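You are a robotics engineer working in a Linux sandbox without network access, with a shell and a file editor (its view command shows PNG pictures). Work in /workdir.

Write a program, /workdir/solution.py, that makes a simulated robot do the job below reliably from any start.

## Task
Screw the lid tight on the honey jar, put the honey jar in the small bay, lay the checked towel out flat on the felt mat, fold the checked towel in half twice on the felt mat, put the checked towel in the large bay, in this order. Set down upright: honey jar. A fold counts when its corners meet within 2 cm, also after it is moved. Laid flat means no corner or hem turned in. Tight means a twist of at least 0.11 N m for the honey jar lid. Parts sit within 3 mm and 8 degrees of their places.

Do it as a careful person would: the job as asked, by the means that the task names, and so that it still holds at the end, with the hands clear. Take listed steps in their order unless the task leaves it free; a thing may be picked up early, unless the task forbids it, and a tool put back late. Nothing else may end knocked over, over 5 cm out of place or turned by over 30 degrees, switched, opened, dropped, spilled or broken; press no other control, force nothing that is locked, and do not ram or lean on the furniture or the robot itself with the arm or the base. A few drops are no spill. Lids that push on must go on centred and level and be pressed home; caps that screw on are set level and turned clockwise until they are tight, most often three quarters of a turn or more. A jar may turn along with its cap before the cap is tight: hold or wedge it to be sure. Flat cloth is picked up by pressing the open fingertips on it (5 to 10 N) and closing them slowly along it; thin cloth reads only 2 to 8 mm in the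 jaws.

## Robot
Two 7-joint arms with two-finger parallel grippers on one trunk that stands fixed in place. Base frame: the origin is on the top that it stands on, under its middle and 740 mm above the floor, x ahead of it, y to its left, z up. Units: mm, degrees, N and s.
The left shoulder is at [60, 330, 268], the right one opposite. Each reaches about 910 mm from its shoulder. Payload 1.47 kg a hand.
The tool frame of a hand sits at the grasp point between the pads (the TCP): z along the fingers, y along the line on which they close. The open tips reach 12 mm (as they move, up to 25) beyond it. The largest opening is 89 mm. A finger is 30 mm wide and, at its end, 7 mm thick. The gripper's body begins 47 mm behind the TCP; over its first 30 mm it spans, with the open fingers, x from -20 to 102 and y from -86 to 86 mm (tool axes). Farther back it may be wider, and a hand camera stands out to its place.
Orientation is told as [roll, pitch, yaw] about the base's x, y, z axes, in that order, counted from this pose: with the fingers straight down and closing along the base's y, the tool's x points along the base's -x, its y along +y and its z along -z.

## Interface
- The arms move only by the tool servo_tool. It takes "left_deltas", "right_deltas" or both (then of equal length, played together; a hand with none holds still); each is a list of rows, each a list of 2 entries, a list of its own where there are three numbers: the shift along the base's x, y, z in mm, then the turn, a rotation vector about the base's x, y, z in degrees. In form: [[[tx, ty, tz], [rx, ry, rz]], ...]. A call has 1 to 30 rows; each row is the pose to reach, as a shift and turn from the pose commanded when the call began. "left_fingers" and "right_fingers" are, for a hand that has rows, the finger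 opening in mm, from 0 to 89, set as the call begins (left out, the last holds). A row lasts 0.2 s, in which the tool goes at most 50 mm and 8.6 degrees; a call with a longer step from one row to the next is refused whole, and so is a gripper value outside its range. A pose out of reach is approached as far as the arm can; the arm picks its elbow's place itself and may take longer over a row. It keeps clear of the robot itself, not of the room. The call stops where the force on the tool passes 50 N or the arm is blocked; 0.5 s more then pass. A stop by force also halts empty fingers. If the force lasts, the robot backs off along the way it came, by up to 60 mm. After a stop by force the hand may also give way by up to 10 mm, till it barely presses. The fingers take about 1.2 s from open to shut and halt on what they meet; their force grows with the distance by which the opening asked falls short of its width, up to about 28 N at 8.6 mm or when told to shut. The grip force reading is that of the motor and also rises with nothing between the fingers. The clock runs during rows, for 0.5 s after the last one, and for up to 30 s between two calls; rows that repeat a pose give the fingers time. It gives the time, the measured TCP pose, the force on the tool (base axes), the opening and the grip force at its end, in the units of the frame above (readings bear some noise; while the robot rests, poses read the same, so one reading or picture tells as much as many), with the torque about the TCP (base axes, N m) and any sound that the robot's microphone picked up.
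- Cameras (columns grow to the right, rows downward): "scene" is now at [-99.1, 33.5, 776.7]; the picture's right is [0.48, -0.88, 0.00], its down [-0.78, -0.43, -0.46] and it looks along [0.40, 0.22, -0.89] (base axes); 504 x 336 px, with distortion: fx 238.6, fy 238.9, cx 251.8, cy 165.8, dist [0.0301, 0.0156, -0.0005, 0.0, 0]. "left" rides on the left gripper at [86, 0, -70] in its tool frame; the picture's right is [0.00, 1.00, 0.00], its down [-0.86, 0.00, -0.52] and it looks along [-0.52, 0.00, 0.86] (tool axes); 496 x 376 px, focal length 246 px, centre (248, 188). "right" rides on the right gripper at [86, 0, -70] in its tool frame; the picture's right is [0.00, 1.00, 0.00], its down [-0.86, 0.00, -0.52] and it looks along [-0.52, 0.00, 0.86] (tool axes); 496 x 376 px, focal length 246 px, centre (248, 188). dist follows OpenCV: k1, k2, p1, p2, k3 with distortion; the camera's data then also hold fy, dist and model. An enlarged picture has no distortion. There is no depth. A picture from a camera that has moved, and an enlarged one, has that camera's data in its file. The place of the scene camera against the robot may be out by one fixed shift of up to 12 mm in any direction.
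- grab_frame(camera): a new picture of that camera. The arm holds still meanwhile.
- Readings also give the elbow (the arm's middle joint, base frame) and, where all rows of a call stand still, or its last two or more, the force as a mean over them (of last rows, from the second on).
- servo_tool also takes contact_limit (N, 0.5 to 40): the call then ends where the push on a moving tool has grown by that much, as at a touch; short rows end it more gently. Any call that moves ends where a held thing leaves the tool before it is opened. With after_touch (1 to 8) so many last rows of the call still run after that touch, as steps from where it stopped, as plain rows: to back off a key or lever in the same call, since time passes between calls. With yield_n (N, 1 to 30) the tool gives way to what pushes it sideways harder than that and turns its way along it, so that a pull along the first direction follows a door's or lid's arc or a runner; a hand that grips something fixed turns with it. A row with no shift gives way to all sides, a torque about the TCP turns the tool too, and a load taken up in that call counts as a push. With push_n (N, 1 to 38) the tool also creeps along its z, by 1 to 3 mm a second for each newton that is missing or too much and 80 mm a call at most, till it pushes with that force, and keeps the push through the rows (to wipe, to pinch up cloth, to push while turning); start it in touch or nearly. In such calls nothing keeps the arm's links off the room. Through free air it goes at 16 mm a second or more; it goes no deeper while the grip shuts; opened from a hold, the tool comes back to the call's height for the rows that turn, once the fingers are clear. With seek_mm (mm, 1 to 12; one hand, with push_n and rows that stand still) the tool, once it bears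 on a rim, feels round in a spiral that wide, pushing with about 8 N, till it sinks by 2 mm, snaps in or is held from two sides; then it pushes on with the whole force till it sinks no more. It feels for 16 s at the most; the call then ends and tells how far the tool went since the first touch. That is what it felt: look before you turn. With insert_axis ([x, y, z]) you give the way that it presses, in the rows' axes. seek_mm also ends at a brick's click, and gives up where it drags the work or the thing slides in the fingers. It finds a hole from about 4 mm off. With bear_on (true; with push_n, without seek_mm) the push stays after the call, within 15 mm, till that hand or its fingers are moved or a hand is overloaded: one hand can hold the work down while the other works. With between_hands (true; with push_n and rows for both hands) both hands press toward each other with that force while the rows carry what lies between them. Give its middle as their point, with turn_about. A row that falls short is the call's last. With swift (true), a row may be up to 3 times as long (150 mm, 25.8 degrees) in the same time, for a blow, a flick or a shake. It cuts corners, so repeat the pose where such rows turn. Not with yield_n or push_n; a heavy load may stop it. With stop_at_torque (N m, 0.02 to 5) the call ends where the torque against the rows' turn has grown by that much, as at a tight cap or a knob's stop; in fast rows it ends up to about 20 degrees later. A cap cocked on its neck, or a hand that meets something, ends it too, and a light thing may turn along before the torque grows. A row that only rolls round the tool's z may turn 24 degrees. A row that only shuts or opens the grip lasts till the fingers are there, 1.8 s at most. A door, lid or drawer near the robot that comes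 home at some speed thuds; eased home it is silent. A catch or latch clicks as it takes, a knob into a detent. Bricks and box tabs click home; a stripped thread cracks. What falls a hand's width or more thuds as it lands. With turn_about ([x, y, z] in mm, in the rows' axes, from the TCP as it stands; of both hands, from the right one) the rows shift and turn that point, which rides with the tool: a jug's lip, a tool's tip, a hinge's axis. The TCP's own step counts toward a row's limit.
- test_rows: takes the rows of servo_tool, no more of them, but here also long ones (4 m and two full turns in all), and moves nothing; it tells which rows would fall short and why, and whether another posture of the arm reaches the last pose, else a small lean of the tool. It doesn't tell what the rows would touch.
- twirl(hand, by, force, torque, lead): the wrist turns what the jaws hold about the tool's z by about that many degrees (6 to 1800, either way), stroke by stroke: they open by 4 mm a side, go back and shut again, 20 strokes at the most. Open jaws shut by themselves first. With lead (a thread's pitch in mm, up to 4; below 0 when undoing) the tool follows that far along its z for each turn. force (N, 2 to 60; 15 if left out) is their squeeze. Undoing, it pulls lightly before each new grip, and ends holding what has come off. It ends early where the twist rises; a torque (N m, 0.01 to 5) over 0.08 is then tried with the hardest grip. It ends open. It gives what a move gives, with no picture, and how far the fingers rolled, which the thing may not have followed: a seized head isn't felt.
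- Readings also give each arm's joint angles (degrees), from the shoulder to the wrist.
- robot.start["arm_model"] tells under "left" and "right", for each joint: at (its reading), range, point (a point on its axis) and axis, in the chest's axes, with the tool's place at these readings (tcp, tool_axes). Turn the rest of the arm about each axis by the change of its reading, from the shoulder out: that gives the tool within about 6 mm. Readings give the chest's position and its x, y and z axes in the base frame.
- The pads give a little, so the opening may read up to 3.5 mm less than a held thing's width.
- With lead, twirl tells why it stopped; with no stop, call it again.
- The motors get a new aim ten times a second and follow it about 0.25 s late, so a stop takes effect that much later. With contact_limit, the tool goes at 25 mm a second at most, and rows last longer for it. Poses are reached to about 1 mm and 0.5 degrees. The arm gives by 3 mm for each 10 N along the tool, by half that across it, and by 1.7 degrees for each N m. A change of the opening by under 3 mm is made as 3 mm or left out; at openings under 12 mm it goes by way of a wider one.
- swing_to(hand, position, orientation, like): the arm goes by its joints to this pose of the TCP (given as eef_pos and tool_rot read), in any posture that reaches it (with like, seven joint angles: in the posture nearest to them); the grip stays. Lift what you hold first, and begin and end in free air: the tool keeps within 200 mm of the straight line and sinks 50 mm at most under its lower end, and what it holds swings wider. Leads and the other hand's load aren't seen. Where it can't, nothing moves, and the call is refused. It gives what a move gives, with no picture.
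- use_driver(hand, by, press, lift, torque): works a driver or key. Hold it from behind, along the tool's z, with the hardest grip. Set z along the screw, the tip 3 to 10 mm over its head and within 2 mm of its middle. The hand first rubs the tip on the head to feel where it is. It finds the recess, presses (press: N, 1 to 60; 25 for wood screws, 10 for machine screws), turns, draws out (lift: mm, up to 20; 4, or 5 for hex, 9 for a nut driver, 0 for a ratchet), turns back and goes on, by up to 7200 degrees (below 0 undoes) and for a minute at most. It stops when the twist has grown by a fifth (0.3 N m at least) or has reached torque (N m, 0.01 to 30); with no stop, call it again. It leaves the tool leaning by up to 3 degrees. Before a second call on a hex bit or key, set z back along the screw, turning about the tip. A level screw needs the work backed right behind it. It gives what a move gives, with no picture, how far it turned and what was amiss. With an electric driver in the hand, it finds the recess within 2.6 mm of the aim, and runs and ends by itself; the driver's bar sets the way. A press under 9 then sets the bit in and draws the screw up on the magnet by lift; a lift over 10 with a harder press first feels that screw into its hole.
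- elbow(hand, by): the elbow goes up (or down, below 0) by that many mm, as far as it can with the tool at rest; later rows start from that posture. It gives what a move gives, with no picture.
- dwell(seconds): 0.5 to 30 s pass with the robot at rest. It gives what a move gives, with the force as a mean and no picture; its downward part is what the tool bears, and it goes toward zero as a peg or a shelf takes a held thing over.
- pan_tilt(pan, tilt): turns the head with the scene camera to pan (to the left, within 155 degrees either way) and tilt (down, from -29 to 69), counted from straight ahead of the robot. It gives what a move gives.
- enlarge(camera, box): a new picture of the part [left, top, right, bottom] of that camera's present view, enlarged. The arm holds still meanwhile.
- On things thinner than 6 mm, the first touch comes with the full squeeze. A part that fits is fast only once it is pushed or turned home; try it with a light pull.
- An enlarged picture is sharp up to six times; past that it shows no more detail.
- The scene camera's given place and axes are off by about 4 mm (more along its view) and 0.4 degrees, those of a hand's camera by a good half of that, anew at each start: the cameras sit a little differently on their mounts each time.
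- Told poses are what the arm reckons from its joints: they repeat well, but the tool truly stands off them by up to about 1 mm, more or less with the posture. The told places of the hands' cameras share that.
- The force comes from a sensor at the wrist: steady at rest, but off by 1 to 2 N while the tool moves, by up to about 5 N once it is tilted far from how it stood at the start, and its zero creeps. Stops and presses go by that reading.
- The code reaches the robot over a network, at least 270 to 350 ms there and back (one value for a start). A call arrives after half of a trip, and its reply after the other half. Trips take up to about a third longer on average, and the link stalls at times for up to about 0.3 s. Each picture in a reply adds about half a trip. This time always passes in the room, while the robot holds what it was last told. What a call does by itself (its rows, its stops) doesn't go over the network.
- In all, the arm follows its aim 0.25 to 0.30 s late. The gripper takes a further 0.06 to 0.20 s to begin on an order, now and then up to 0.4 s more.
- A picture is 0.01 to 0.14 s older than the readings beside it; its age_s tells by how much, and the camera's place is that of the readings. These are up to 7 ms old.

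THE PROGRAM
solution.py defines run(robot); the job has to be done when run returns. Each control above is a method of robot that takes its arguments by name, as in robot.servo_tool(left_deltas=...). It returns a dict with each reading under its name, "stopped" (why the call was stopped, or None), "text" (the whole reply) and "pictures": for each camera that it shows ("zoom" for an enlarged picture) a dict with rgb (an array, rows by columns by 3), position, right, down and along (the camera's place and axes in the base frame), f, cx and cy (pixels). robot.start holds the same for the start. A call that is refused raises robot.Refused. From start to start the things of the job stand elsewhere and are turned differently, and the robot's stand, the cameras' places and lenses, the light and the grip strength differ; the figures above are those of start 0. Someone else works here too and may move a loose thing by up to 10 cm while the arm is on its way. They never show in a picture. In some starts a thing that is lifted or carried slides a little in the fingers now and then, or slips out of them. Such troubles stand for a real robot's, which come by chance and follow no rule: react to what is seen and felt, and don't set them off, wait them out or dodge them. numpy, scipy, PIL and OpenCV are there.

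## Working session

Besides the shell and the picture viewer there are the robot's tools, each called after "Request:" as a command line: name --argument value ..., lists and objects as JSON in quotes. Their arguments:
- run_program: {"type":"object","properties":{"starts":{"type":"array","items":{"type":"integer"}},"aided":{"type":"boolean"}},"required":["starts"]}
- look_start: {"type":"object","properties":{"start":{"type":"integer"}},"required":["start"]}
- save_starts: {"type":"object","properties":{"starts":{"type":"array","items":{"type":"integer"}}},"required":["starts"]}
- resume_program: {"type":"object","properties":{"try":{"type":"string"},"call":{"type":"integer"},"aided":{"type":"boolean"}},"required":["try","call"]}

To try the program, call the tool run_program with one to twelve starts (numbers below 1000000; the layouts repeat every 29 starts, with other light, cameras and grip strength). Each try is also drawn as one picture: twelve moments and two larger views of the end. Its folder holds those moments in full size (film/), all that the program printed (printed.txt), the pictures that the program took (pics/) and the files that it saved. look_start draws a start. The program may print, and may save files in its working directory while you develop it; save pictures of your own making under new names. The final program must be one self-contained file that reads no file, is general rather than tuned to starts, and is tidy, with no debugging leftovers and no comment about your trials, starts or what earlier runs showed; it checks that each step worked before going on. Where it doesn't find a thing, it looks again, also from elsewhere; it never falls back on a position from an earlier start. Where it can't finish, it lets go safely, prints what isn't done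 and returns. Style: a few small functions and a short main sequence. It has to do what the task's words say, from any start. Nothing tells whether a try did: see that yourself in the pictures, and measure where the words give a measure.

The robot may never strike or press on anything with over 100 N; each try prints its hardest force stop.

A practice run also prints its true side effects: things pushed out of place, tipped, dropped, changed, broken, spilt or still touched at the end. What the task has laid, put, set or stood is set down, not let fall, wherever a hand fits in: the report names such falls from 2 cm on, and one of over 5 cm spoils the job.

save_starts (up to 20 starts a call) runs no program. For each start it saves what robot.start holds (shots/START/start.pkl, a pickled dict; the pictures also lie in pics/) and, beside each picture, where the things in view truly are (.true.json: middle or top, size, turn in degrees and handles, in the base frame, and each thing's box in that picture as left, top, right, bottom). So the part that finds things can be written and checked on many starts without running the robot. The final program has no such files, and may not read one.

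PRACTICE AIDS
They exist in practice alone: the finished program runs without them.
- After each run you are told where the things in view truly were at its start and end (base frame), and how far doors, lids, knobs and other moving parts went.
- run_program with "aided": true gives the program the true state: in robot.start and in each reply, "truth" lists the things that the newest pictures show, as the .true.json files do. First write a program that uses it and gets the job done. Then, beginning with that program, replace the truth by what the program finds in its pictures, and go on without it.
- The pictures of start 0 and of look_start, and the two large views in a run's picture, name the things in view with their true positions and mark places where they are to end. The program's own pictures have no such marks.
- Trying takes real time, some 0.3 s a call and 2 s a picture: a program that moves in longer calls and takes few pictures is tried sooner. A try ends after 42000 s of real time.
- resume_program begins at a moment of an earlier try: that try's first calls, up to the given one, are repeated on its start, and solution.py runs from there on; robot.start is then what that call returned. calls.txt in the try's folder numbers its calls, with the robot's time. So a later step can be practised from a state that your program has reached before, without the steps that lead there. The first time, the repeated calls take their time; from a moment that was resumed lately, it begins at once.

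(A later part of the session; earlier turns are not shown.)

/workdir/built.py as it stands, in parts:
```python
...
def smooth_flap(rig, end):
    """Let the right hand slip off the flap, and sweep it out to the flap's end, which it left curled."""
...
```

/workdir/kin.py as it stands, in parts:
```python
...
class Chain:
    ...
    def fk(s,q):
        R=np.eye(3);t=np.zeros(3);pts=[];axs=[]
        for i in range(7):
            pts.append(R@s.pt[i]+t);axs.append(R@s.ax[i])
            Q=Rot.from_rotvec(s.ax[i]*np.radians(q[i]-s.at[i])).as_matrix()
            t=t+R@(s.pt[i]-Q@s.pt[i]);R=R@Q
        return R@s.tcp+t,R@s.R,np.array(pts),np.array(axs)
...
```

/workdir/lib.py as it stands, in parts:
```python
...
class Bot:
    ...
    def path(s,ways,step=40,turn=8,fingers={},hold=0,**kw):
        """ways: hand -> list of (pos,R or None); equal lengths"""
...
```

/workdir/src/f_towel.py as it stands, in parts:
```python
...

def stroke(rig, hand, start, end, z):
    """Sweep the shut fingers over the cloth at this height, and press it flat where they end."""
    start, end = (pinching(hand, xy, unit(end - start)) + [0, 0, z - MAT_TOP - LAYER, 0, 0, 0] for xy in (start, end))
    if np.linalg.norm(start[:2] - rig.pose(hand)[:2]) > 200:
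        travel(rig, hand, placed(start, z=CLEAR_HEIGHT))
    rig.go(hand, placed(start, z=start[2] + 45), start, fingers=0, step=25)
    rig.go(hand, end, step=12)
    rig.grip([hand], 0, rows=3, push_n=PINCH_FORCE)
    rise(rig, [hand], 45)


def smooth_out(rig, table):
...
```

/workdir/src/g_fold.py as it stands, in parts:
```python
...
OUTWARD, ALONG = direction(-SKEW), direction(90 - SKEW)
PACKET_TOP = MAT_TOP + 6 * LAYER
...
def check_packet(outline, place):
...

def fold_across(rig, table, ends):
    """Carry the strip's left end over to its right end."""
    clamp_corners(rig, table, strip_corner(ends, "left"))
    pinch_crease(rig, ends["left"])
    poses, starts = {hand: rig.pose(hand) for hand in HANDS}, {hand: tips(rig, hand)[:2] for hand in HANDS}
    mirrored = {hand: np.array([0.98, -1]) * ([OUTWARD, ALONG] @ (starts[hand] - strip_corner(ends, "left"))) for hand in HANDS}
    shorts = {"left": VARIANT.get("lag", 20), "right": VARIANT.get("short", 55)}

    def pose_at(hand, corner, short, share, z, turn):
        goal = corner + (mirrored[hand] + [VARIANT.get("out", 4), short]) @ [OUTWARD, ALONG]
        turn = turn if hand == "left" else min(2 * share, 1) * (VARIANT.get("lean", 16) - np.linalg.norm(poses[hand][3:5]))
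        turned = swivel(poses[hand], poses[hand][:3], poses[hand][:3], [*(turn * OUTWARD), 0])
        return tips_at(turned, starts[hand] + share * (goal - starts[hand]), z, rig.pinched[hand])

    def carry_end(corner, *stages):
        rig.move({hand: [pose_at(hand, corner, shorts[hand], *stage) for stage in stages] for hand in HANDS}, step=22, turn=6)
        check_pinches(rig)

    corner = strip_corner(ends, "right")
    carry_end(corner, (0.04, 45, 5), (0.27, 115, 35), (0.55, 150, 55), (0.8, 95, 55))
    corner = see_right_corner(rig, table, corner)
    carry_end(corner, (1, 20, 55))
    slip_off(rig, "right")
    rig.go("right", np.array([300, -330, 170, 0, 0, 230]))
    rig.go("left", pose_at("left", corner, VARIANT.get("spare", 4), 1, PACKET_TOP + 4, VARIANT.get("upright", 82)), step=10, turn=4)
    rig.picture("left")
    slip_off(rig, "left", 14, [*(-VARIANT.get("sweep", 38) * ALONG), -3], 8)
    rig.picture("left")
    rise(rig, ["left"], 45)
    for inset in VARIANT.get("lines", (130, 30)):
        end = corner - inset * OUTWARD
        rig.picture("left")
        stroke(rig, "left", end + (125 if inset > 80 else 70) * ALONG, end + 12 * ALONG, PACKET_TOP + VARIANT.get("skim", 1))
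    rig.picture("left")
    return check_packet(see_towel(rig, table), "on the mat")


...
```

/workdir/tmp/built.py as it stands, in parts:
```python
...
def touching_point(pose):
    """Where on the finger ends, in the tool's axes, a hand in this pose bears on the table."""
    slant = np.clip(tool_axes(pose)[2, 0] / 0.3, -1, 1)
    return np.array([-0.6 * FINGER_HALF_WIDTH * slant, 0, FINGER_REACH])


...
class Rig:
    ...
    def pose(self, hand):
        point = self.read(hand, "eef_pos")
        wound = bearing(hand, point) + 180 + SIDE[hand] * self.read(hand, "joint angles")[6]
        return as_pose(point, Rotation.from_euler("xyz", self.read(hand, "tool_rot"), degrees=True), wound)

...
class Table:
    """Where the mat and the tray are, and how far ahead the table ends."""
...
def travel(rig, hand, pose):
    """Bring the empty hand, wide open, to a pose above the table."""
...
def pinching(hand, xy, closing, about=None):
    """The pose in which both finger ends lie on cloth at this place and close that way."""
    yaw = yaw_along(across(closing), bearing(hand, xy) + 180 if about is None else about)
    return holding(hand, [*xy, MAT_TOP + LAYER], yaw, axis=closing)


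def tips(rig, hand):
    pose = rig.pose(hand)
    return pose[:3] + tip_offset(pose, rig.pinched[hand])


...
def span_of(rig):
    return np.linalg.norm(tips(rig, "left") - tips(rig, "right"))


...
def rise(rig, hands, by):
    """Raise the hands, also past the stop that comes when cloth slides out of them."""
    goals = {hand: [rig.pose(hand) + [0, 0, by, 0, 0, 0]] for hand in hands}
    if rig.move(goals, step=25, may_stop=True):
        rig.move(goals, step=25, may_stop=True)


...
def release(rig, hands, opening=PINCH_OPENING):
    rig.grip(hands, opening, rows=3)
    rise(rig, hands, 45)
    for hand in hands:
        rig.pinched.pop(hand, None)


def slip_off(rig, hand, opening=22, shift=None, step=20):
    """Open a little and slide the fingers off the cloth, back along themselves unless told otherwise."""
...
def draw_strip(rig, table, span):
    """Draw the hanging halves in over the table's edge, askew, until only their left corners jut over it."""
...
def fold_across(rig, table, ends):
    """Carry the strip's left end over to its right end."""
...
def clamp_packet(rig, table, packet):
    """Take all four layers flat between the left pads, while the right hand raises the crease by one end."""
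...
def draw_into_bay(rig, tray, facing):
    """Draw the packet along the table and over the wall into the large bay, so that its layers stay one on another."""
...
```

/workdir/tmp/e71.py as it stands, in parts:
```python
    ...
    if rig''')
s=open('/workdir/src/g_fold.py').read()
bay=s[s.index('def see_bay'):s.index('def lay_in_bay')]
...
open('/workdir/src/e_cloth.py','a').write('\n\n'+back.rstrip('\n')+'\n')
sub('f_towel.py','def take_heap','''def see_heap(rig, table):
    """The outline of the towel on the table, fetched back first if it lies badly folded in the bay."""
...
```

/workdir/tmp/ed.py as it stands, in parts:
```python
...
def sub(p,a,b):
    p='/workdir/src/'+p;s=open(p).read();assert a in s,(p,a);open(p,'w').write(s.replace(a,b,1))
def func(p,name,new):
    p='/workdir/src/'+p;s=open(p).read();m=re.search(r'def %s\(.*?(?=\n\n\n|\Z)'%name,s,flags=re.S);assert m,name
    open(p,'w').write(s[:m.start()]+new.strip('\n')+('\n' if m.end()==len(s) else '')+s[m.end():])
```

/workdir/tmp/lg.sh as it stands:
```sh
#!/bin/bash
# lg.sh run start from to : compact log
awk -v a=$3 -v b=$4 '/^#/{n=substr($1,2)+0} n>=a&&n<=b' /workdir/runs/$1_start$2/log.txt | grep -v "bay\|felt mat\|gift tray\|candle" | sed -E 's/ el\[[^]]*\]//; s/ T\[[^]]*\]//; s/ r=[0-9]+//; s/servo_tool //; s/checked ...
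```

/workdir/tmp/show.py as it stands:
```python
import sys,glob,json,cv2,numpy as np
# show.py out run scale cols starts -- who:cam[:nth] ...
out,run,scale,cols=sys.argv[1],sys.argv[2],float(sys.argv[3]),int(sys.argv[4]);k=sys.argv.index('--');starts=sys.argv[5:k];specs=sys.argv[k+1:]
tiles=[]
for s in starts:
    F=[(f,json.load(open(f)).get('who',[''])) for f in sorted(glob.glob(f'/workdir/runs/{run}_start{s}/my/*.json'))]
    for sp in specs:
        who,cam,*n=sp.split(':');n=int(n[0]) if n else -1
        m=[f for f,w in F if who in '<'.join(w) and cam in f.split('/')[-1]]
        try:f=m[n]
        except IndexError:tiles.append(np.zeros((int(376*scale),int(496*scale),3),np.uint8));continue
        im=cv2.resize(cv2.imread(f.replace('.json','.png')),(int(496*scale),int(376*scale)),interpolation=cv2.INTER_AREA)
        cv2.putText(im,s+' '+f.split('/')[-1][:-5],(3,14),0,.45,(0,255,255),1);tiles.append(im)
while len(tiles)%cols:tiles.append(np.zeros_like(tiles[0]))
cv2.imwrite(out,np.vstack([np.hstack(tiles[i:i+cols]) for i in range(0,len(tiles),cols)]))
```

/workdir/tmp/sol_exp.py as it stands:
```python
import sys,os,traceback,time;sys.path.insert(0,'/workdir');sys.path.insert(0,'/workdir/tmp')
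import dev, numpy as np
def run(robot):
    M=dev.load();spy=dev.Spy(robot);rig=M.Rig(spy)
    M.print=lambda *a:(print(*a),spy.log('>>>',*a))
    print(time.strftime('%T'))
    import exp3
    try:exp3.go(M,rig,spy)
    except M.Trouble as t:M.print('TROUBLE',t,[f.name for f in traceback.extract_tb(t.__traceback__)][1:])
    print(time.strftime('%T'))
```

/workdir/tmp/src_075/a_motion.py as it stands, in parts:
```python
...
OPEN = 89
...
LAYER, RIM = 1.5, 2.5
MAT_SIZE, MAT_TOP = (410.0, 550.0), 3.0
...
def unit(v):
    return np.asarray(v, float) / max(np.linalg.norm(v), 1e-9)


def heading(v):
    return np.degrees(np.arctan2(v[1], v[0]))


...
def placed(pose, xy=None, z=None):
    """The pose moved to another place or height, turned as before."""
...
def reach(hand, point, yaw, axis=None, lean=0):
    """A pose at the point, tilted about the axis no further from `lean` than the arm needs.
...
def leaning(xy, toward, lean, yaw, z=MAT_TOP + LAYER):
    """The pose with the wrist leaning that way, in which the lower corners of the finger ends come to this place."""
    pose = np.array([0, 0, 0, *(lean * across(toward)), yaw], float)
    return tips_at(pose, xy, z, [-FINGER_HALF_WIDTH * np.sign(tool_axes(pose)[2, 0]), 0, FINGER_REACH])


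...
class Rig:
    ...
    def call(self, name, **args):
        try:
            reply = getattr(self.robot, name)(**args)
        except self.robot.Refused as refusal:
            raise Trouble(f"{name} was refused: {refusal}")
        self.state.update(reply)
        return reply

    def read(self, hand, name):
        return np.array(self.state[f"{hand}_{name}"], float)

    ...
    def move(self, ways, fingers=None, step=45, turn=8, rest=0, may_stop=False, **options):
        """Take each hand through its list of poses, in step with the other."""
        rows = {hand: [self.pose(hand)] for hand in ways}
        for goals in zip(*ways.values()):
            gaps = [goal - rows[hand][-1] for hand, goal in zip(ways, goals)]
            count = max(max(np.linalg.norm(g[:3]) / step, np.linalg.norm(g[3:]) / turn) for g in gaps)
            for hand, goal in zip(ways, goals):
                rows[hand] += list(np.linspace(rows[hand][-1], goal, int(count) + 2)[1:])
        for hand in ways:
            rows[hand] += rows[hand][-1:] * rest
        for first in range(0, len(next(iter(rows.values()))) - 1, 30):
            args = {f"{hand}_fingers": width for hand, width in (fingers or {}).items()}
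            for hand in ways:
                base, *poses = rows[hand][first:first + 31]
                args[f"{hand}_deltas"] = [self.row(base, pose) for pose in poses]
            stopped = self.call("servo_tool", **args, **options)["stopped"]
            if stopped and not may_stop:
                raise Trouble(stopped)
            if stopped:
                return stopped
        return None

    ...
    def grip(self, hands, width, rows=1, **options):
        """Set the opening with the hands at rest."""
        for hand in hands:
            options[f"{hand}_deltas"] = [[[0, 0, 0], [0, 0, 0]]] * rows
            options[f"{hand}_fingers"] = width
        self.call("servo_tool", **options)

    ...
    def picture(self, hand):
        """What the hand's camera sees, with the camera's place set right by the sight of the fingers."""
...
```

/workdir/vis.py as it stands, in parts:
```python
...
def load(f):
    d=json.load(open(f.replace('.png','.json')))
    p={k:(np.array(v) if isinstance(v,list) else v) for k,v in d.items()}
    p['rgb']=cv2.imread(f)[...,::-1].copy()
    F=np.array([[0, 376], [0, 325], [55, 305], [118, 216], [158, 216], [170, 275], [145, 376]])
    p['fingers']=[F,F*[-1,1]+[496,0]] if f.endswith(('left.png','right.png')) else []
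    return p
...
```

```bash
cd /workdir && cat > tmp/exp3.py <<'EOF'
import numpy as np,json,os
MATS={'59':(265,110),'65':(265,110),'63':(315,160),'80':(315,260),'78':(315,110),'58':(265,210)}
def go(M,rig,spy):
    s=os.getcwd().split('start')[-1].split('_')[0];c=MATS[s]
    cfg=json.load(open('/workdir/tmp/exp.json'));M.VARIANT.update(cfg);M.print('VARIANT',M.VARIANT)
    box=lambda c,size:M.Box([np.array(c[:2])+np.array(size)/2*[a,b] for a in(1,-1) for b in(1,-1)])
    table=M.Table(box(c,M.MAT_SIZE),box(np.add(c,[10,425]),M.TRAY_SIZE))
    for h in M.HANDS:rig.pinched[h]=M.touching_point(rig.pose(h))
    M.draw_strip(rig,table,M.span_of(rig))
    def fold_lengthwise():
        ends={h:M.tips(rig,h)[:2] for h in M.HANDS};M.release(rig,M.HANDS,24);return ends
    packet=M.fold_across(rig,table,fold_lengthwise())
    if cfg.get('stow'):
        M.draw_into_bay(rig,table.tray,M.clamp_packet(rig,table,packet))
EOF
echo '{"slack":45,"stow":1}' > tmp/exp.json; cp tmp/sol_exp.py solution.py; cp -r src tmp/src_076
```

```text
(no output)
```

Request:
resume_program --try "071_start63" --call 174 --aided true

```text
start 63: the program ran to its end; ended at 426 s after 28 calls; force stops 1, the hardest at 62 N; side effects: none; picture: runs/076_start63/film.png
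truly, at the start (base frame, mm): honey jar middle [412.0, -234.0, 31.0], turned -64.0 degrees; honey jar lid middle [390.0, -146.0, 6.0], turned -106.0 degrees; small bay top [477.0, 585.0, 6.0], turned 90.0 degrees; checked towel middle [347.0, 233.0, 24.0], its own corners [[257.0, 125.0, 4.0], [292.0, 246.0, 4.0], [417.0, 311.0, 22.0], [489.0, 189.0, 4.0]], 27% lying open; felt mat top [315.0, 160.0, 3.0], turned 90.0 degrees; large bay top [280.0, 585.0, 6.0], turned 90.0 degrees
truly, at the end (base frame, mm): honey jar middle [477.0, 584.0, 37.0], turned -26.0 degrees; honey jar lid middle [477.0, 584.0, 64.0], turned 30.0 degrees; small bay top [477.0, 585.0, 6.0], turned 90.0 degrees; checked towel middle [397.0, 33.0, 7.0], its own corners [[418.0, -106.0, 10.0], [433.0, -87.0, 6.0], [432.0, -87.0, 4.0], [421.0, -102.0, 10.0]], 27% lying open; felt mat top [315.0, 160.0, 3.0], turned 90.0 degrees
09:40:39
VARIANT {'slack': 45, 'stow': 1}
corners [599. 337.] 2.4
corner [433.7 -94.4] [430.5 -85.8]
TROUBLE stopped in row 7 (right hand): the force on the tool passed its limit at 62 N (the readings are from after the stop); the commanded pose is now the measured one ['go', 'fold_across', 'stroke', 'go', 'move']
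09:47:09
```

```bash
cd /workdir; N=40 python3 tmp/f3.py 076 | cut -c1-200; tail -12 runs/076_start63/log.txt | cut -c1-260; ls runs/076_start63/my; python3 tmp/show.py tmp/m.png 076 0.9 4 63 -- see_right:left:0 fold_across:left:1 fold_across:left:2 fold_across:left:3
```

```text
== 63 {'slack': 45, 'stow': 1}
#2 carry<dra [[596,332,-2],[596,335,-3],[435,-91,8],[433,-92,4]] 23 {l:(2.8,[458,379,32]),r:(2.8,[301,-31,33])}
#3 release<f [[596,332,-2],[596,335,-4],[435,-91,8],[433,-92,4]] 20 {l:(23.6,[457,379,32]),r:(23.6,[300,-31,32])}
#4 rise<rele [[596,332,-2],[596,335,-3],[435,-91,8],[433,-92,4]] 15 {l:(24.0,[457,379,77]),r:(24.0,[301,-30,78])}
#8 clamp_cor [[597,331,5],[597,334,5],[435,-91,8],[433,-92,4]] 14 {l:(2.4,[598,341,7])} corners [599. 337.] 2.4
#13 nip<pinch [[596,332,5],[596,335,5],[433,-87,8],[432,-87,4]] 29 {r:(2.8,[467,373,34])}
#14 rise<nip [[595,332,4],[595,335,4],[433,-87,8],[432,-87,4]] 34 {r:(2.8,[466,372,39])}
#15 carry_end [[478,22,108],[478,25,112],[433,-87,8],[432,-87,4]] 121 {l:(2.4,[478,26,118]),r:(2.8,[362,89,124])}
#16 see_right [[478,22,108],[478,25,112],[433,-87,8],[432,-87,4]] 121 {} corner [433.7 -94.4] [430.5 -85.8]
#17 carry_end [[447,-45,35],[447,-42,39],[433,-87,9],[431,-87,4]] 45 {l:(2.4,[447,-41,44]),r:(2.8,[334,26,48])}
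#18 slip_off< [[450,-47,37],[450,-44,41],[433,-87,10],[431,-87,4]] 42 {r:(22.0,[336,23,49])}
#20 fold_acro [[450,-47,37],[450,-44,41],[433,-87,9],[431,-87,4]] 41 {r:(22.0,[320,12,113])}
#21 fold_acro [[446,-55,34],[446,-53,39],[433,-87,10],[431,-87,4]] 39 {l:(2.4,[445,-52,45])}
#23 slip_off< [[451,-55,31],[446,-50,38],[433,-87,9],[431,-87,4]] 43 {l:(13.6,[445,-52,44])}
#24 slip_off< [[422,-90,30],[420,-89,31],[433,-87,6],[432,-87,4]] 47 {l:(13.6,[431,-87,42])}
#25 fold_acro [[420,-90,30],[419,-89,31],[433,-87,6],[432,-87,4]] 31 {}
#26 rise<fold [[418,-106,10],[421,-102,10],[433,-87,6],[432,-87,4]] 29 {l:(13.6,[431,-88,87])}
#28 stroke<fo [[418,-106,10],[421,-102,10],[433,-87,6],[432,-87,4]] 29 {l:(0.0,[393,10,98])} ! stopped in row 7 (right hand): the force on the  TROUBLE stopped in row 7 (right hand): the force on the 
      l [431.2 -87.2  41.8] [  9   8 163] F[-0.1 -0.3  1. ] T[0.08, -0.01, 0.0] w=13.6/0.2 el[274 291 472] j7=61
      * checked towel [[422, -90, 30], [433, -87, 6], [432, -87, 4], [420, -89, 31]] open=0.26 top=47
#25 t=421.4 r=380 grab_frame fold_across<run camera=left
      * checked towel [[420, -90, 30], [433, -87, 6], [432, -87, 4], [419, -89, 31]] open=0.27 top=31
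#26 t=423.3 r=387 servo_tool rise<fold_across 
      l [431.2 -87.5  86.9] [  9   8 163] F[-0.2 -0.4  0.8] T[0.08, -0.02, 0.01] w=13.6/0.0 el[255 302 491] j7=57
      * checked towel [[418, -106, 10], [433, -87, 6], [432, -87, 4], [421, -102, 10]] open=0.27 top=29
#27 t=423.3 r=388 grab_frame fold_across<run camera=left
#28 t=426.1 r=390 servo_tool stroke<fold_across left_fingers=0
      l [393.   10.2  97.9] [  2  -2 164] F[ 0.2 -0.8 -0.4] T[0.07, 0.03, -0.01] w=0.0/22.2 el[208 337 526] j7=47
      ! stopped in row 7 (right hand): the force on the tool passed its limit at 62 N (the readings are from after the stop); the commanded pose is now the measured one
>>> TROUBLE stopped in row 7 (right hand): the force on the tool passed its limit at 62 N (the readings are from after the stop); the commanded pose is now the measured one ['go', 'fold_across', 'stroke', 'go', 'move']
016_left.json
016_left.png
022_left.json
022_left.png
025_left.json
025_left.png
027_left.json
027_left.png
```

View /workdir/tmp/m.png

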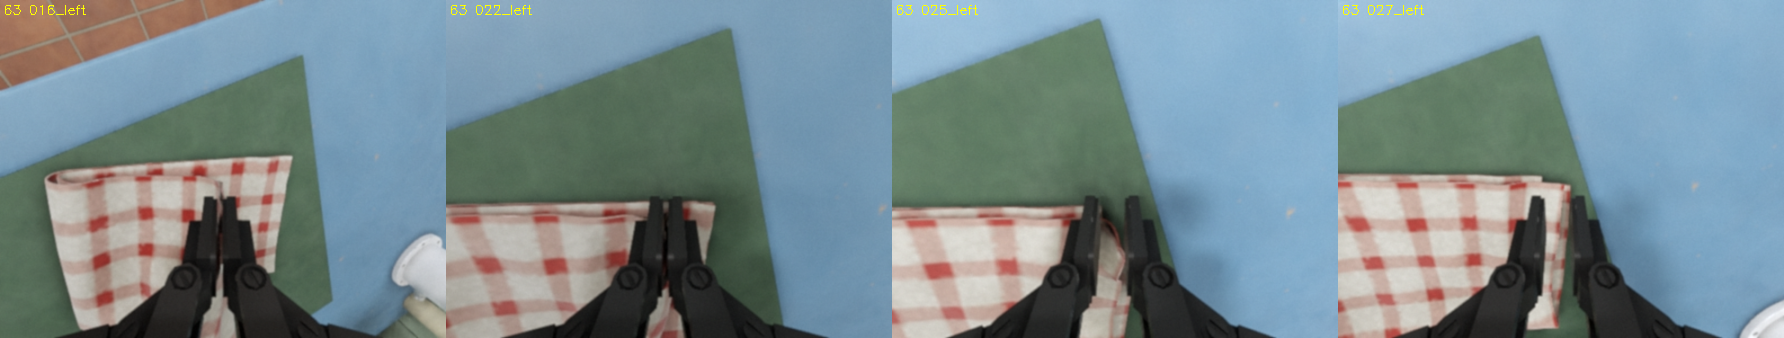

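View /workdir/runs/076_start63/film.png

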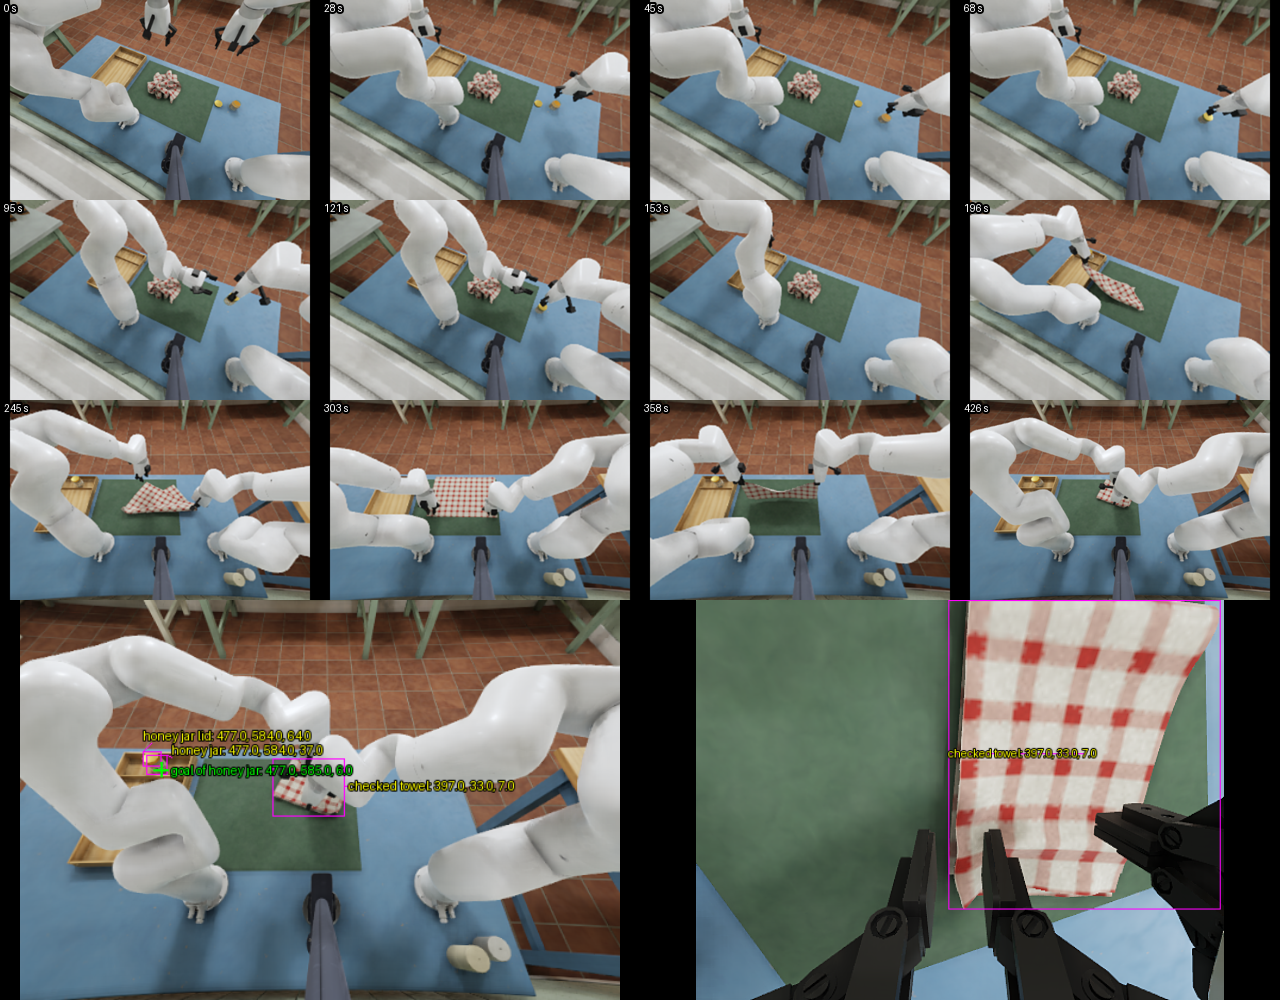

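```bash
cd /workdir && bash tmp/lg.sh 076 63 15 24 | cut -c1-330; grep -n "^ *\(19\|20\|21\)\b" runs/076_start63/calls.txt | cut -c1-300 | head; sed -n '/class Spy/,/^def /p' dev.py | head -70
```

```text
#15 t=405.4 carry_end<fold_across   l [477.6 26.1 117.8] [ 20 7 164] F[-4.7 2.7 1.7] w=2.4/28.4 j7=-3  r [361.7 88.8 124. ] [ 4 16 -111] F[ 4.3 -2.8 0.3] w=2.8/28.3 j7=-8  * [[478,22,108],[433,-87,8],[432,-87,4],[478,25,112]] open=0.26 top=121 
#16 t=405.4 grab_frame see_right_corner<fold_across camera=left >>> corner [433.7 -94.4] [430.5 -85.8] 
#17 t=408.0 carry_end<fold_across   l [446.7 -40.7 44.3] [ 20 7 164] F[-5. 3.4 1.3] w=2.4/28.0 j7=8  r [333.8 26. 48.1] [ 3 16 -111] F[ 4.9 -3.4 1.5] w=2.8/28.2 j7=-7  * [[447,-45,35],[433,-87,9],[431,-87,4],[447,-42,39]] open=0.25 top=45 
#18 t=411.4 slip_off<fold_across right=22  r [336.5 22.9 48.6] [ 3 16 -111] F[-0.6 0.6 0. ] w=22.0/0.1 j7=-6  * [[450,-47,37],[433,-87,10],[431,-87,4],[450,-44,41]] open=0.25 top=42 
#19 t=413.2 slip_off<fold_across   r [319.5 12.4 113.1] [ 3 16 -111] F[-0.8 0.3 -0.3] w=22.0/0.1 j7=-27  ! right hand out of reach,approached as far as the arm can: row 4 (row 4: the arm would meet the other arm; short by 7.0 mm and 0.0 degrees)  * [[450,-47,37],[433,-87,10],[431,-87,4],[450,-44,41]] open=0.25 top=41 
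#20 t=414.3 fold_across<run   r [319.6 11.6 113. ] [ 3 16 -111] F[-0.6 0.5 -0.3] w=22.0/0.1 j7=-28  ! right hand out of reach,approached as far as the arm can: row 1 (row 1: the arm would meet the other arm; short by 42.0 mm and 3.0 degrees)  * [[450,-47,37],[433,-87,9],[431,-87,4],[450,-44,41]] open=0.25 top=41 
#21 t=416.2 fold_across<run   l [445.1 -52.2 44.6] [ 9 8 163] F[-0.2 -0.3 1.5] w=2.4/28.1 j7=26  ! left hand out of reach,approached as far as the arm can: row 4 (row 4: the arm would meet the other arm; short by 4.0 mm and 4.0 degrees)  * [[446,-55,34],[433,-87,10],[431,-87,4],[446,-53,39]] open=0.25 top=39 
#22 t=416.2 grab_frame fold_across<run camera=left 
#23 t=418.7 slip_off<fold_across left=14  l [445. -52.3 44.5] [ 9 8 163] F[-0.5 -0.2 1.2] w=13.6/0.0 j7=26  * [[451,-55,31],[433,-87,9],[431,-87,4],[446,-50,38]] open=0.25 top=43 
#24 t=421.4 slip_off<fold_across   l [431.2 -87.2 41.8] [ 9 8 163] F[-0.1 -0.3 1. ] w=13.6/0.2 j7=61  * [[422,-90,30],[433,-87,6],[432,-87,4],[420,-89,31]] open=0.26 top=47 
19:19 39.2 s servo_tool
20:20 40.4 s servo_tool
21:21 42.2 s servo_tool
class Spy:
    def __init__(s,robot,limit=1e9):
        s.limit=limit
        s.r=robot;s.start=robot.start;s.Refused=robot.Refused;s.f=open('log.txt','w');s.n=0;s.t0=time.time();s.truth={};s.last={}
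        s.note(robot.start);s.s=dict(robot.start)
    def note(s,o):
        for t in o.get('truth',[]): s.truth[t['name']]=t
    def log(s,*a): print(*a,file=s.f,flush=True)
    def __getattr__(s,name):
        def f(**k):
            s.n+=1
            if time.time()-s.t0>s.limit:raise Late()
            fr=sys._getframe(1);who=[]
            while fr and len(who)<2:
                if fr.f_code.co_name not in('call','move','go','grip','swing','picture','f','<lambda>'):who.append(fr.f_code.co_name)
                fr=fr.f_back
            try:o=getattr(s.r,name)(**k)
            except s.Refused as e:
                s.log(s.n,name,who,'REFUSED',e,{a:b for a,b in k.items() if 'deltas' not in a});raise
            s.note(o);s.s.update(o)
            hs=[h for h in('left','right') if h+'_deltas' in k or k.get('hand')==h]
            opt=' '.join(f'{a}={b}' for a,b in k.items() if a not in('left_deltas','right_deltas','position','orientation','like','hand'))
            s.log(f"#{s.n} t={s.s.get('time',0):.1f} r={time.time()-s.t0:.0f} {name} {'<'.join(who)} {opt}")
            if name!='test_rows':
              for h in hs:
                g=lambda n:np.array(o[h+'_'+n])
                s.log(f"      {h[0]} {g('eef_pos')} {g('tool_rot').round().astype(int)} F{g('force')} T{o[h+'_ft_torque']} w={o[h+'_gripper_width']}/{o[h+'_grasp_force']} el{g('elbow').round().astype(int)} j7={int(g('joint angles')[6])}")
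            for l in o['text'].split('\n'):
                if not l.startswith(('time','left_','right_','chest','head pan','taken','left joints','right joints','stops so')) and 'f, cx' not in l and 'changed by as much' not in l: s.log('      !',l)
            for n,t in s.truth.items():
                if n=='checked towel': d=f"{np.array(t['own_corners']).astype(int).tolist()} open={t['lies_open']} top={t['top_z']:.0f}"
                else: d=f"{np.array(t.get('centre',t.get('top'))).astype(int).tolist()} yaw={t['yaw']:.0f} tilt={t.get('tilt')}"
                if s.last.get(n)!=d and n!='candle': s.log('      *',n,d)
                s.last[n]=d
            for c,p in o.get('pictures',{}).items():
                os.makedirs('my',exist_ok=True)
                cv2.imwrite(f'my/{s.n:03d}_{c}.png',p['rgb'][...,::-1])
                json.dump({**{a:(b.tolist() if hasattr(b,'tolist') else b) for a,b in p.items() if a!='rgb'},'truth':s.truth,'who':who,'state':{a:b for a,b in s.s.items() if a.startswith(('left_','right_'))}},open(f'my/{s.n:03d}_{c}.json','w'))
            return o
        return f
```

```bash
cd /workdir && cat tmp/kin.py 2>/dev/null || cat kin.py; python3 - <<'EOF'
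import sys,json,pickle;sys.path.insert(0,'/workdir');sys.path.insert(0,'/workdir/tmp')
import kin,numpy as np
st=pickle.load(open('/workdir/shots/0/start.pkl','rb'))
CH={h:kin.Chain(st,h) for h in('left','right')}
for n in('016','022','027'):
    s=json.load(open(f'/workdir/runs/076_start63/my/{n}_left.json'))['state']
    for h in CH:
        q=np.array(s[h+'_joint angles']);print(n,h,q.round(),CH[h].fk(q)[2][[3,5,6]].round().tolist(),s[h+'_eef_pos'])
EOF
grep -h "out of reach" runs/07[15]_start*/log.txt | grep -oE "\(row [0-9]+: [^;]*; short by [0-9.]+ mm and [0-9.]+" | sed 's/(row [0-9]*: //' | awk -F'short by' '{split($2,a," "); printf "%s %d %d\n",$1,a[1]/5,a[4]/5}' | sort | uniq -c; grep -B3 "out of reach" runs/07[15]_start*/log.txt | grep -E "log.txt-#" | awk '{print $5}' | sort | uniq -c; grep -c "meet the other arm" runs/069_start*/log.txt
```

```text
import numpy as np, pickle
from scipy.spatial.transform import Rotation as Rot
from scipy.optimize import least_squares
DOWN=np.diag([-1.,1,-1])
def rot(roll=0,pitch=0,yaw=0): return Rot.from_euler('xyz',[roll,pitch,yaw],degrees=True).as_matrix()@DOWN
def rpy(R): return Rot.from_matrix(R@DOWN).as_euler('xyz',degrees=True)
class Chain:
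    def __init__(s,start,hand):
        m=start['arm_model'][hand]
        s.at=np.array(m['at']);s.rng=np.array(m['range']);c=np.array(start['chest position'])
        s.pt=np.array(m['point'])+c;s.ax=np.array(m['axis']);s.ax/=np.linalg.norm(s.ax,axis=1)[:,None]
        s.tcp=np.array(m['tcp'])+c;s.R=np.array(m['tool_axes']).T
    def fk(s,q):
        R=np.eye(3);t=np.zeros(3);pts=[];axs=[]
        for i in range(7):
            pts.append(R@s.pt[i]+t);axs.append(R@s.ax[i])
            Q=Rot.from_rotvec(s.ax[i]*np.radians(q[i]-s.at[i])).as_matrix()
            t=t+R@(s.pt[i]-Q@s.pt[i]);R=R@Q
        return R@s.tcp+t,R@s.R,np.array(pts),np.array(axs)
    def ik(s,p,R,q0,w3=0.02,w=0.002):
        def f(q):
            a,B,_,_=s.fk(q)
            return np.r_[a-p,np.degrees(Rot.from_matrix(B@R.T).as_rotvec())*3,w3*(q[2]-q0[2]),w*(q-q0)]
        r=least_squares(f,np.clip(q0,s.rng[:,0]+3,s.rng[:,1]-3),bounds=(s.rng[:,0]+2,s.rng[:,1]-2))
        return r.x,np.linalg.norm(r.fun[:6])
if __name__=='__main__':
    np.set_printoptions(precision=1,suppress=True,linewidth=150)
    st=pickle.load(open('shots/0/start.pkl','rb'))
    for h in ('left','right'):
        c=Chain(st,h)
        p,R,pts,axs=c.fk(np.zeros(7));print(h,p,rpy(R));print(np.c_[pts,axs])
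    for s in range(29):
        st=pickle.load(open(f'shots/{s}/start.pkl','rb'))
        print(s,st['left_joint angles'],st['left_elbow'],st['right_joint angles'],st['right_elbow'])
016 left [ -2.  13.  34. 128.  21.  31.  -4.] [[170.0, 304.0, 543.0], [399.0, 133.0, 339.0], [474.0, 81.0, 257.0]] [477.6, 26.1, 117.8]
016 right [ 24.   9.  30. 132.  -9.  24.  -8.] [[134.0, -268.0, 549.0], [287.0, -33.0, 339.0], [338.0, 53.0, 267.0]] [361.7, 88.8, 124.0]
022 left [ 30.  25.  14. 123.  -2.  22.  26.] [[199.0, 235.0, 513.0], [370.0, 46.0, 271.0], [432.0, -24.0, 191.0]] [445.1, -52.2, 44.6]
022 right [ 18.  -6.  36. 149.  15.  20. -28.] [[62.0, -297.0, 564.0], [229.0, -95.0, 330.0], [298.0, -25.0, 256.0]] [319.6, 11.5, 112.9]
027 left [ -4.  35.  55. 116. -41.  37.  57.] [[255.0, 302.0, 491.0], [390.0, 31.0, 312.0], [418.0, -59.0, 233.0]] [431.2, -87.5, 86.9]
027 right [ 18.  -6.  36. 149.  15.  20. -28.] [[62.0, -297.0, 564.0], [229.0, -95.0, 330.0], [298.0, -25.0, 256.0]] [319.6, 11.6, 112.9]
      3 the arm would meet the robot's body;  1 0
      1 the arm would meet the robot's body;  2 0
      1 the arm would meet the robot's body;  3 0
      1 the arm would meet the robot's body;  4 0
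      1 the arm would meet the robot's body;  7 0
      1 draw_in<spread
      5 rise<draw_in
      1 withdraw<travel
runs/069_start10/log.txt:0
runs/069_start15/log.txt:0
runs/069_start2/log.txt:0
runs/069_start20/log.txt:2
runs/069_start31/log.txt:0
runs/069_start33/log.txt:1
runs/069_start38/log.txt:0
runs/069_start39/log.txt:1
runs/069_start4/log.txt:1
runs/069_start44/log.txt:0
runs/069_start49/log.txt:1
runs/069_start9/log.txt:0
```

```bash
cd /workdir && python3 - <<'EOF'
import sys,re,pickle;sys.path.insert(0,'/workdir/tmp')
from ed import *
sub('a_motion.py','''            stopped = self.call("servo_tool", **args, **options)["stopped"]
''','''            reply = self.call("servo_tool", **args, **options)
            stopped, short = reply["stopped"], max(np.linalg.norm(self.pose(hand)[:3] - rows[hand][:first + 31][-1][:3]) for hand in ways)
            if short > 25 and "the other arm" in reply["text"]:
                stopped = stopped or "the arms are in each other's way"
''')
func('f_towel.py','stroke','''
def stroke(rig, hand, start, end, z):
    """Sweep the shut fingers over the cloth at this height, and press it flat where they end."""
    start, end = (pinching(hand, xy, unit(end - start)) + [0, 0, z - MAT_TOP - LAYER, 0, 0, 0] for xy in (start, end))
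    if np.linalg.norm(start[:2] - rig.pose(hand)[:2]) > 200:
        travel(rig, hand, placed(end, z=CLEAR_HEIGHT))
    rig.go(hand, placed(start, z=start[2] + 45), start, fingers=0, step=25)
    rig.go(hand, end, step=12)
    rig.grip([hand], 0, rows=3, push_n=PINCH_FORCE)
    rise(rig, [hand], 45)
''')
s=open('/workdir/src/g_fold.py').read()
a=s.index('    slip_off(rig, "right")\n    rig.go("right", np.array([300');b=s.index('    return check_packet(see_towel')
s=s[:a]+'''    slip_off(rig, "right", shift=[*(-12 * ALONG), 30])
    rig.go("right", rig.pose("right") + [*(-120 * ALONG), 15, 0, 0, 0], reach("right", [330, -420, 170], 170))
    rig.go("left", pose_at("left", corner, VARIANT.get("spare", 4), 1, 19, 122), step=10, turn=4)
    rig.picture("left")
    slip_off(rig, "left", 14, [*(45 * OUTWARD), 0], 15)
    rig.picture("left")
    smooth_flap(rig, corner)
'''+s[b:]
s=s.replace('def fold_across(','''def smooth_flap(rig, corner):
    """Hold the flap down by the crease with the left hand, while the right one strokes its curled end flat."""
    anchor = leaning(corner - 78 * OUTWARD + VARIANT.get("anchor", 168) * ALONG, ALONG, 32, 180 + heading(ALONG), PACKET_TOP - 8)
    rig.go("left", rig.pose("left") + [0, 0, 70, 0, 0, 0], anchor + [0, 0, 75, 0, 0, 0], fingers=OPEN)
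    rig.picture("left")
    rig.go("left", anchor, step=25)
    rig.grip(["left"], OPEN, rows=3, push_n=5)
    for inset, length in VARIANT.get("lines", ((130, 105), (28, 85))):
        end = corner - inset * OUTWARD
        stroke(rig, "right", end + length * ALONG, end + 14 * ALONG, PACKET_TOP + VARIANT.get("skim", 1))
        rig.picture("right")
    rig.go("right", rig.pose("right") + [*(-80 * ALONG), 50, 0, 0, 0])
    rise(rig, ["left"], 60)


def fold_across(''')
s=s.replace('"short", 55','"short", 62').replace('"out", 4','"out", 5').replace('"lag", 20','"lag", 28')
open('/workdir/src/g_fold.py','w').write(s)
EOF
cat src/d_jar.py; for m in 215,110; do FINE=1 MAT=$m python3 tmp/fake.py v | grep -vE '^(near|flat|trails|span|side)' | cut -c1-130 | grep -B28 "packet on" | uniq -f1; done
```

```text
# ---------------------------------------------------------------- the jar

LID_LOOSE, LID_TIGHT = 67.0, 64.0
TWIST_WANTED = 0.15
JAR_VIEWPOINTS = [(420, -230, 330, 190), (400, -360, 330, 150), (330, -80, 330, 220), (430, 0, 330, 180)]


def locate(rig, hand, name, finder, near=None, turn=180):
    """Find the thing, and hover over it until it is seen right under the hand."""
    for first in range(6):
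        if near is None:
            viewpoints = np.roll(JAR_VIEWPOINTS, -(first // 2), axis=0)
            near = search(rig, hand, name, lambda picture: finder(picture, (310, -200), 290), viewpoints)
        seen = finder(look(rig, hand, near, CLEAR_HEIGHT, bearing(hand, near) + turn), near, 110)
        if seen is not None and np.linalg.norm(seen[:2] - near[:2]) < 20:
            return seen
        near = seen
    raise Trouble(f"the {name} was not found from close by")


def lid_on_jar(picture, near, half):
    return find_lid(picture, near, half, [LID_ON_JAR])


def holds_jar(rig, hand):
    return 44 < rig.width(hand) < 56


def check_holds(rig, hand, name):
    if not holds_jar(rig, hand):
        raise Trouble(f"the {name} is not in the {hand} hand")


def grasp(rig, hand, name, xy, top, tips):
    """Take a round thing from above, with the finger ends at the given height."""
    pose = reach(hand, [*xy[:2], tips + FINGER_REACH], rig.pose(hand)[5])
    rig.go(hand, tips_at(pose, xy[:2], top + 12), fingers=72)
    low = tips_at(pose, xy[:2], tips)
    if lower(rig, hand, low, 6) > low[2] + 4:
        raise Trouble(f"the fingers landed on something at the {name}")
    rig.grip([hand], 0)
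    check_holds(rig, hand, name)
    rig.taken[hand] = rig.pose(hand)
    return rig.pose(hand)


def set_down(rig, hand, name, pose):
    """Lower the held thing to about this pose, and let go once it stands."""
    rig.go(hand, placed(pose, z=pose[2] + 18))
    check_holds(rig, hand, name)
    lower(rig, hand, placed(pose, z=pose[2] - 10), 2.5)
    open_up(rig, hand)


def open_up(rig, hand):
    rig.grip([hand], 70)
    rig.taken.pop(hand, None)
    withdraw(rig, hand)


def clear_spots(mat):
    """Places beside the mat that suit both arms, the best first."""
    edge = mat.at(0, -MAT_SIZE[1] / 2)[1]
    return [np.array([x, min(edge - 45, -130) - y]) for y in (0, 70, 140) for x in (350, 385, 315)]


def make_room(rig, table, lid):
    """Find the open jar, and see that the hand can stand upright over it and get at the lid."""
    finder = lambda picture, near, half: find_jar(picture, near, half, lid)
    jar = locate(rig, "right", "jar", finder)
    if radius("right", jar) > 255 and np.linalg.norm(jar - lid[:2]) > 125:
        return jar
    spot = max(clear_spots(table.mat), key=lambda spot: min(np.linalg.norm(spot - lid[:2]), 140))
    start = grasp(rig, "right", "jar", jar, JAR_HEIGHT, 22)
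    end = placed(start, start[:2] + spot - jar)
    rig.go("right", placed(start, z=start[2] + 25), rest=1)
    rig.go("right", placed(end, z=end[2] + 25), step=30)
    set_down(rig, "right", "jar", end)
    return spot


def aim_lid(rig, held, lid, jar):
    """Carry the lid to the jar, and tell where exactly the jar stands."""
    for _ in range(4):
        shift = np.append(jar - lid[:2] - 25 * tool_axes(held)[:2, 0], 130)
        rig.go("right", held + np.append(shift, [0, 0, 0]))
        check_holds(rig, "right", "lid")
        seen = find_jar(rig.picture("right"), jar, 130, lid + shift)
        if seen is None:
            break
        if np.linalg.norm(seen - jar) < 20:
            return seen
        jar = seen
    raise Trouble("the jar was not where it had been")


def seat_lid(rig, seat):
    """Lower the lid on the neck and feel for the place where it sinks; tell whether it did."""
    rig.go("right", placed(seat, z=seat[2] + 18))
    if lower(rig, "right", placed(seat, z=seat[2] - 3), 2.5) > seat[2] + 0.5:
        rig.grip(["right"], 0, rows=3, push_n=6, seek_mm=5, insert_axis=[0, 0, -1])
    check_holds(rig, "right", "lid")
    return -7 < rig.pose("right")[2] - seat[2] < 0.7


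def put_lid_on(rig, table):
    """Lay the lid on the jar, unless it is there already, and tell where the jar stands."""
    lid = locate(rig, "right", "lid", find_lid)
    if lid[2] == LID_ON_JAR:
        return lid[:2]
    jar = make_room(rig, table, lid)
    lid = locate(rig, "right", "lid", lambda *view: find_lid(*view, [LID_HEIGHT]), lid)
    held = grasp(rig, "right", "lid", lid, LID_HEIGHT, 1.5)
    rig.go("right", placed(held, held[:2] + 30 * direction(bearing("right", held)), held[2] + 100))
    for _ in range(3):
        jar = aim_lid(rig, held, lid, jar)
        if seat_lid(rig, placed(held, held[:2] + jar - lid[:2], held[2] + LID_LOOSE - LID_HEIGHT)):
            open_up(rig, "right")
            return jar
        withdraw(rig, "right")
    raise Trouble("the lid did not sink on the neck")


def run_lid_down(rig, jar):
    """Turn the lid down its thread and lift the jar by it."""
    lid = locate(rig, "right", "lid on the jar", lid_on_jar, jar, turn=335)
    empty = rig.read("right", "force")[2]
    grasp(rig, "right", "lid", lid, LID_LOOSE, LID_LOOSE - LID_HEIGHT + 1)
    rig.grip(["right"], 0, rows=2, push_n=4)
    for _ in range(2):
        rig.call("servo_tool", right_deltas=[[[0, 0, 0], [0, 0, -14 * row]] for row in range(1, 11)], push_n=4)
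    standing = rig.taken["right"] = rig.pose("right") * [1, 1, 1, 0, 0, 1]
    rig.go("right", placed(standing, z=standing[2] + 10), rest=3)
    if empty - rig.read("right", "force")[2] < 1.1:
        raise Trouble("the lid did not take the thread")
    return standing


def twist(rig):
    rig.grip(["right"], 0, rows=4)
    return rig.read("right", "ft_torque")[2]


def turn_lid_tight(rig):
    """Turn the lid of the jar that the left hand holds until the wrist feels enough twist."""
    check_holds(rig, "left", "jar")
    slack = twist(rig)
    for _ in range(24):
        if rig.read("right", "joint angles")[6] > 152:
            rig.grip(["right"], 66)
            rig.go("right", rig.pose("right") + [0, 0, 0, 0, 0, 80])
            rig.grip(["right"], 0)
        rig.call("servo_tool", right_deltas=[[[0, 0, -0.03 * row], [0, 0, -3 * row]] for row in range(1, 7)],
                 stop_at_torque=0.13)
        if abs(twist(rig) - slack) > TWIST_WANTED:
            return
    raise Trouble("the lid did not get tight")


def close_jar(rig, table):
    """Screw the lid on with the right hand while the left holds the jar, and tell where it stands."""
    park(rig, "left")
    standing = run_lid_down(rig, put_lid_on(rig, table))
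    spot = clear_spots(table.mat)[0]
    rig.go("right", placed(standing, z=105), placed(standing, spot, 105), placed(standing, spot, 205), step=30)
    check_holds(rig, "right", "jar")
    side = np.array([*spot, 150, -89.8, 0, 270])
    beside = placed(side, spot + [0, 120], 210)
    rig.swing("left", beside, like=[35, 10, 0, 145, 115, 79, 23])
    side[5] = beside[5] = yaw_along([0, 1], rig.pose("left")[5])
    try:
        rig.go("left", placed(side, spot + [0, 60]), side, fingers=80)
        rig.grip(["left"], 0)
        turn_lid_tight(rig)
    finally:
        rig.grip(["left"], 80)
        rig.go("left", placed(side, spot + [0, 60]), beside)
    set_down(rig, "right", "jar", placed(rig.pose("right") * [1, 1, 1, 0, 0, 1], z=standing[2]))
    return spot


def stow_jar(rig, table, jar):
    """Stand the closed jar in the small bay."""
    park(rig, "right")
    tray = table.tray = locate_tray(rig, table.tray.centre)
    bay = tray.at(SMALL_BAY, 0)
    lid = locate(rig, "left", "jar", lid_on_jar, jar)
    start = grasp(rig, "left", "jar", lid, LID_TIGHT, 24)
    end = np.array([*bay, start[2] + TRAY_FLOOR, *start[3:5], yaw_along(tray.axes[0], 180)])
    height = start[2] + 95
    rig.go("left", placed(start, z=height), rest=1)
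    rig.go("left", placed(end, [400, (lid[1] + bay[1]) / 2], height), placed(end, z=height), step=35, rest=1)
    rig.go("left", placed(end, z=end[2] + TRAY_HEIGHT + 5))
    if lower(rig, "left", placed(end, z=end[2] + 18), 3) > end[2] + 22:
        raise Trouble("the jar met something above the bay")
    set_down(rig, "left", "jar", end)
    if lid_match(look(rig, "left", bay, CLEAR_HEIGHT + 20, end[5]), bay, 20, LID_TIGHT + TRAY_FLOOR)[0] < 0.45:
        raise Trouble("the jar is not seen standing in the small bay")
317 mv2 l[382  -4 120 -22  -1 163]q[ 39   1   4 140  34  27  -3]e0 r[258  57 123  14  -8 249]q[ 60  -5   3 148  -3  22  -3]e0 d121
319 mv2 l[355 -79  45 -22  -1 163]q[ 51  18   4 133  45  14  -5]e0 r[232 -14  48  14  -8 249]q[ 57  -3   3 164  -8   3  -1]e0 d118
321 slip_off r[232 -14  48  14  -8 249]q[ 57  -3   3 164  -8   3  -1]e0 d118
322 mv2 r[228 -25  78  14  -8 249]q[ 59 -13   3 166  -2  11  -6]e0 d118
323 mv2 r[ 185 -137   93   14   -8  249]q[ 109 -114  -75  179  -86  105   35]e6 d214
326 mv2 r[ 330 -420  170    0    0  170]q[ 66 -92 -59 150 -63 107  49]e0 d397
331 mv2 l[ 337 -125   37   40  -26  158]q[ 73  51   1  79 -35  87  65]e0 d211
332 slip_off l[ 337 -125   37   40  -26  158]q[ 73  51   1  79 -35  87  65]e0 d211
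334 mv2 l[ 379 -141   37   40  -26  158]q[ 70  58   1  68 -36  89  60]e0 d187
335 mv2 l[ 379 -141  107   40  -26  158]q[ 70  51   1  68 -36  95  57]e0 d186
339 mv2 l[320  54 108 -30  11 249]q[ 35  -7  -1 151  52  41  62]e0 d549
341 mv2 l[320  54  33 -30  11 249]q[ 37   7  -1 149  67  34  45]e0 d549
342 smooth_flap l[320  54  33 -30  11 249]q[ 37   7  -1 149  67  34  45]e0 d549
347 travel r[216 -71 140   0   0 159]q[ 59 -26   0 157   0  49  80]e0 d238
349 mv2 r[249  14  82   0   0 159]q[ 61   0   0 144   0  36  82]e0 d147
350 mv2 r[249  14  38   0   0 159]q[ 61   7   0 145   0  28  82]e0 d149
353 mv2 r[216 -71  38   0   0 159]q[ 59  -7   0 163   0  24  80]e0 d238
354 stroke r[216 -71  38   0   0 159]q[ 59  -7   0 163   0  24  80]e0 d238
355 mv2 r[216 -71  82   0   0 159]q[ 59 -17   0 162   0  35  80]e0 d238
357 mv2 r[337 -41  82   0   0 159]q[ 47   1   0 142   0  36  67]e0 d170
359 mv2 r[337 -41  38   0   0 159]q[ 47   8   0 144   0  28  67]e0 d170
361 mv2 r[ 311 -107   38    0    0  159]q[ 42  -1  -1 157   0  25  63]e0 d239
362 stroke r[ 311 -107   38    0    0  159]q[ 42  -1  -1 157   0  25  63]e0 d239
364 mv2 r[ 311 -107   82    0    0  159]q[ 42 -10  -1 155   0  35  63]e0 d239
365 mv2 r[ 283 -182  132    0    0  159]q[ 35 -34  -1 164  -1  50  55]e0 d318
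367 mv2 l[320  54  93 -30  11 249]q[ 35  -5  -1 151  54  39  59]e0 d318
371 travel r[ 340 -580  250    0    0  138]q[-42 -19   0 132   0  67   0]e0 d575
372 mv2 l[330  82 140 -30  11 249]q[ 28 -13  -1 150  45  48  65]e0 d594
packet on the mat [297.2   3.9] [170. 236.] 0.9999997310232159
```

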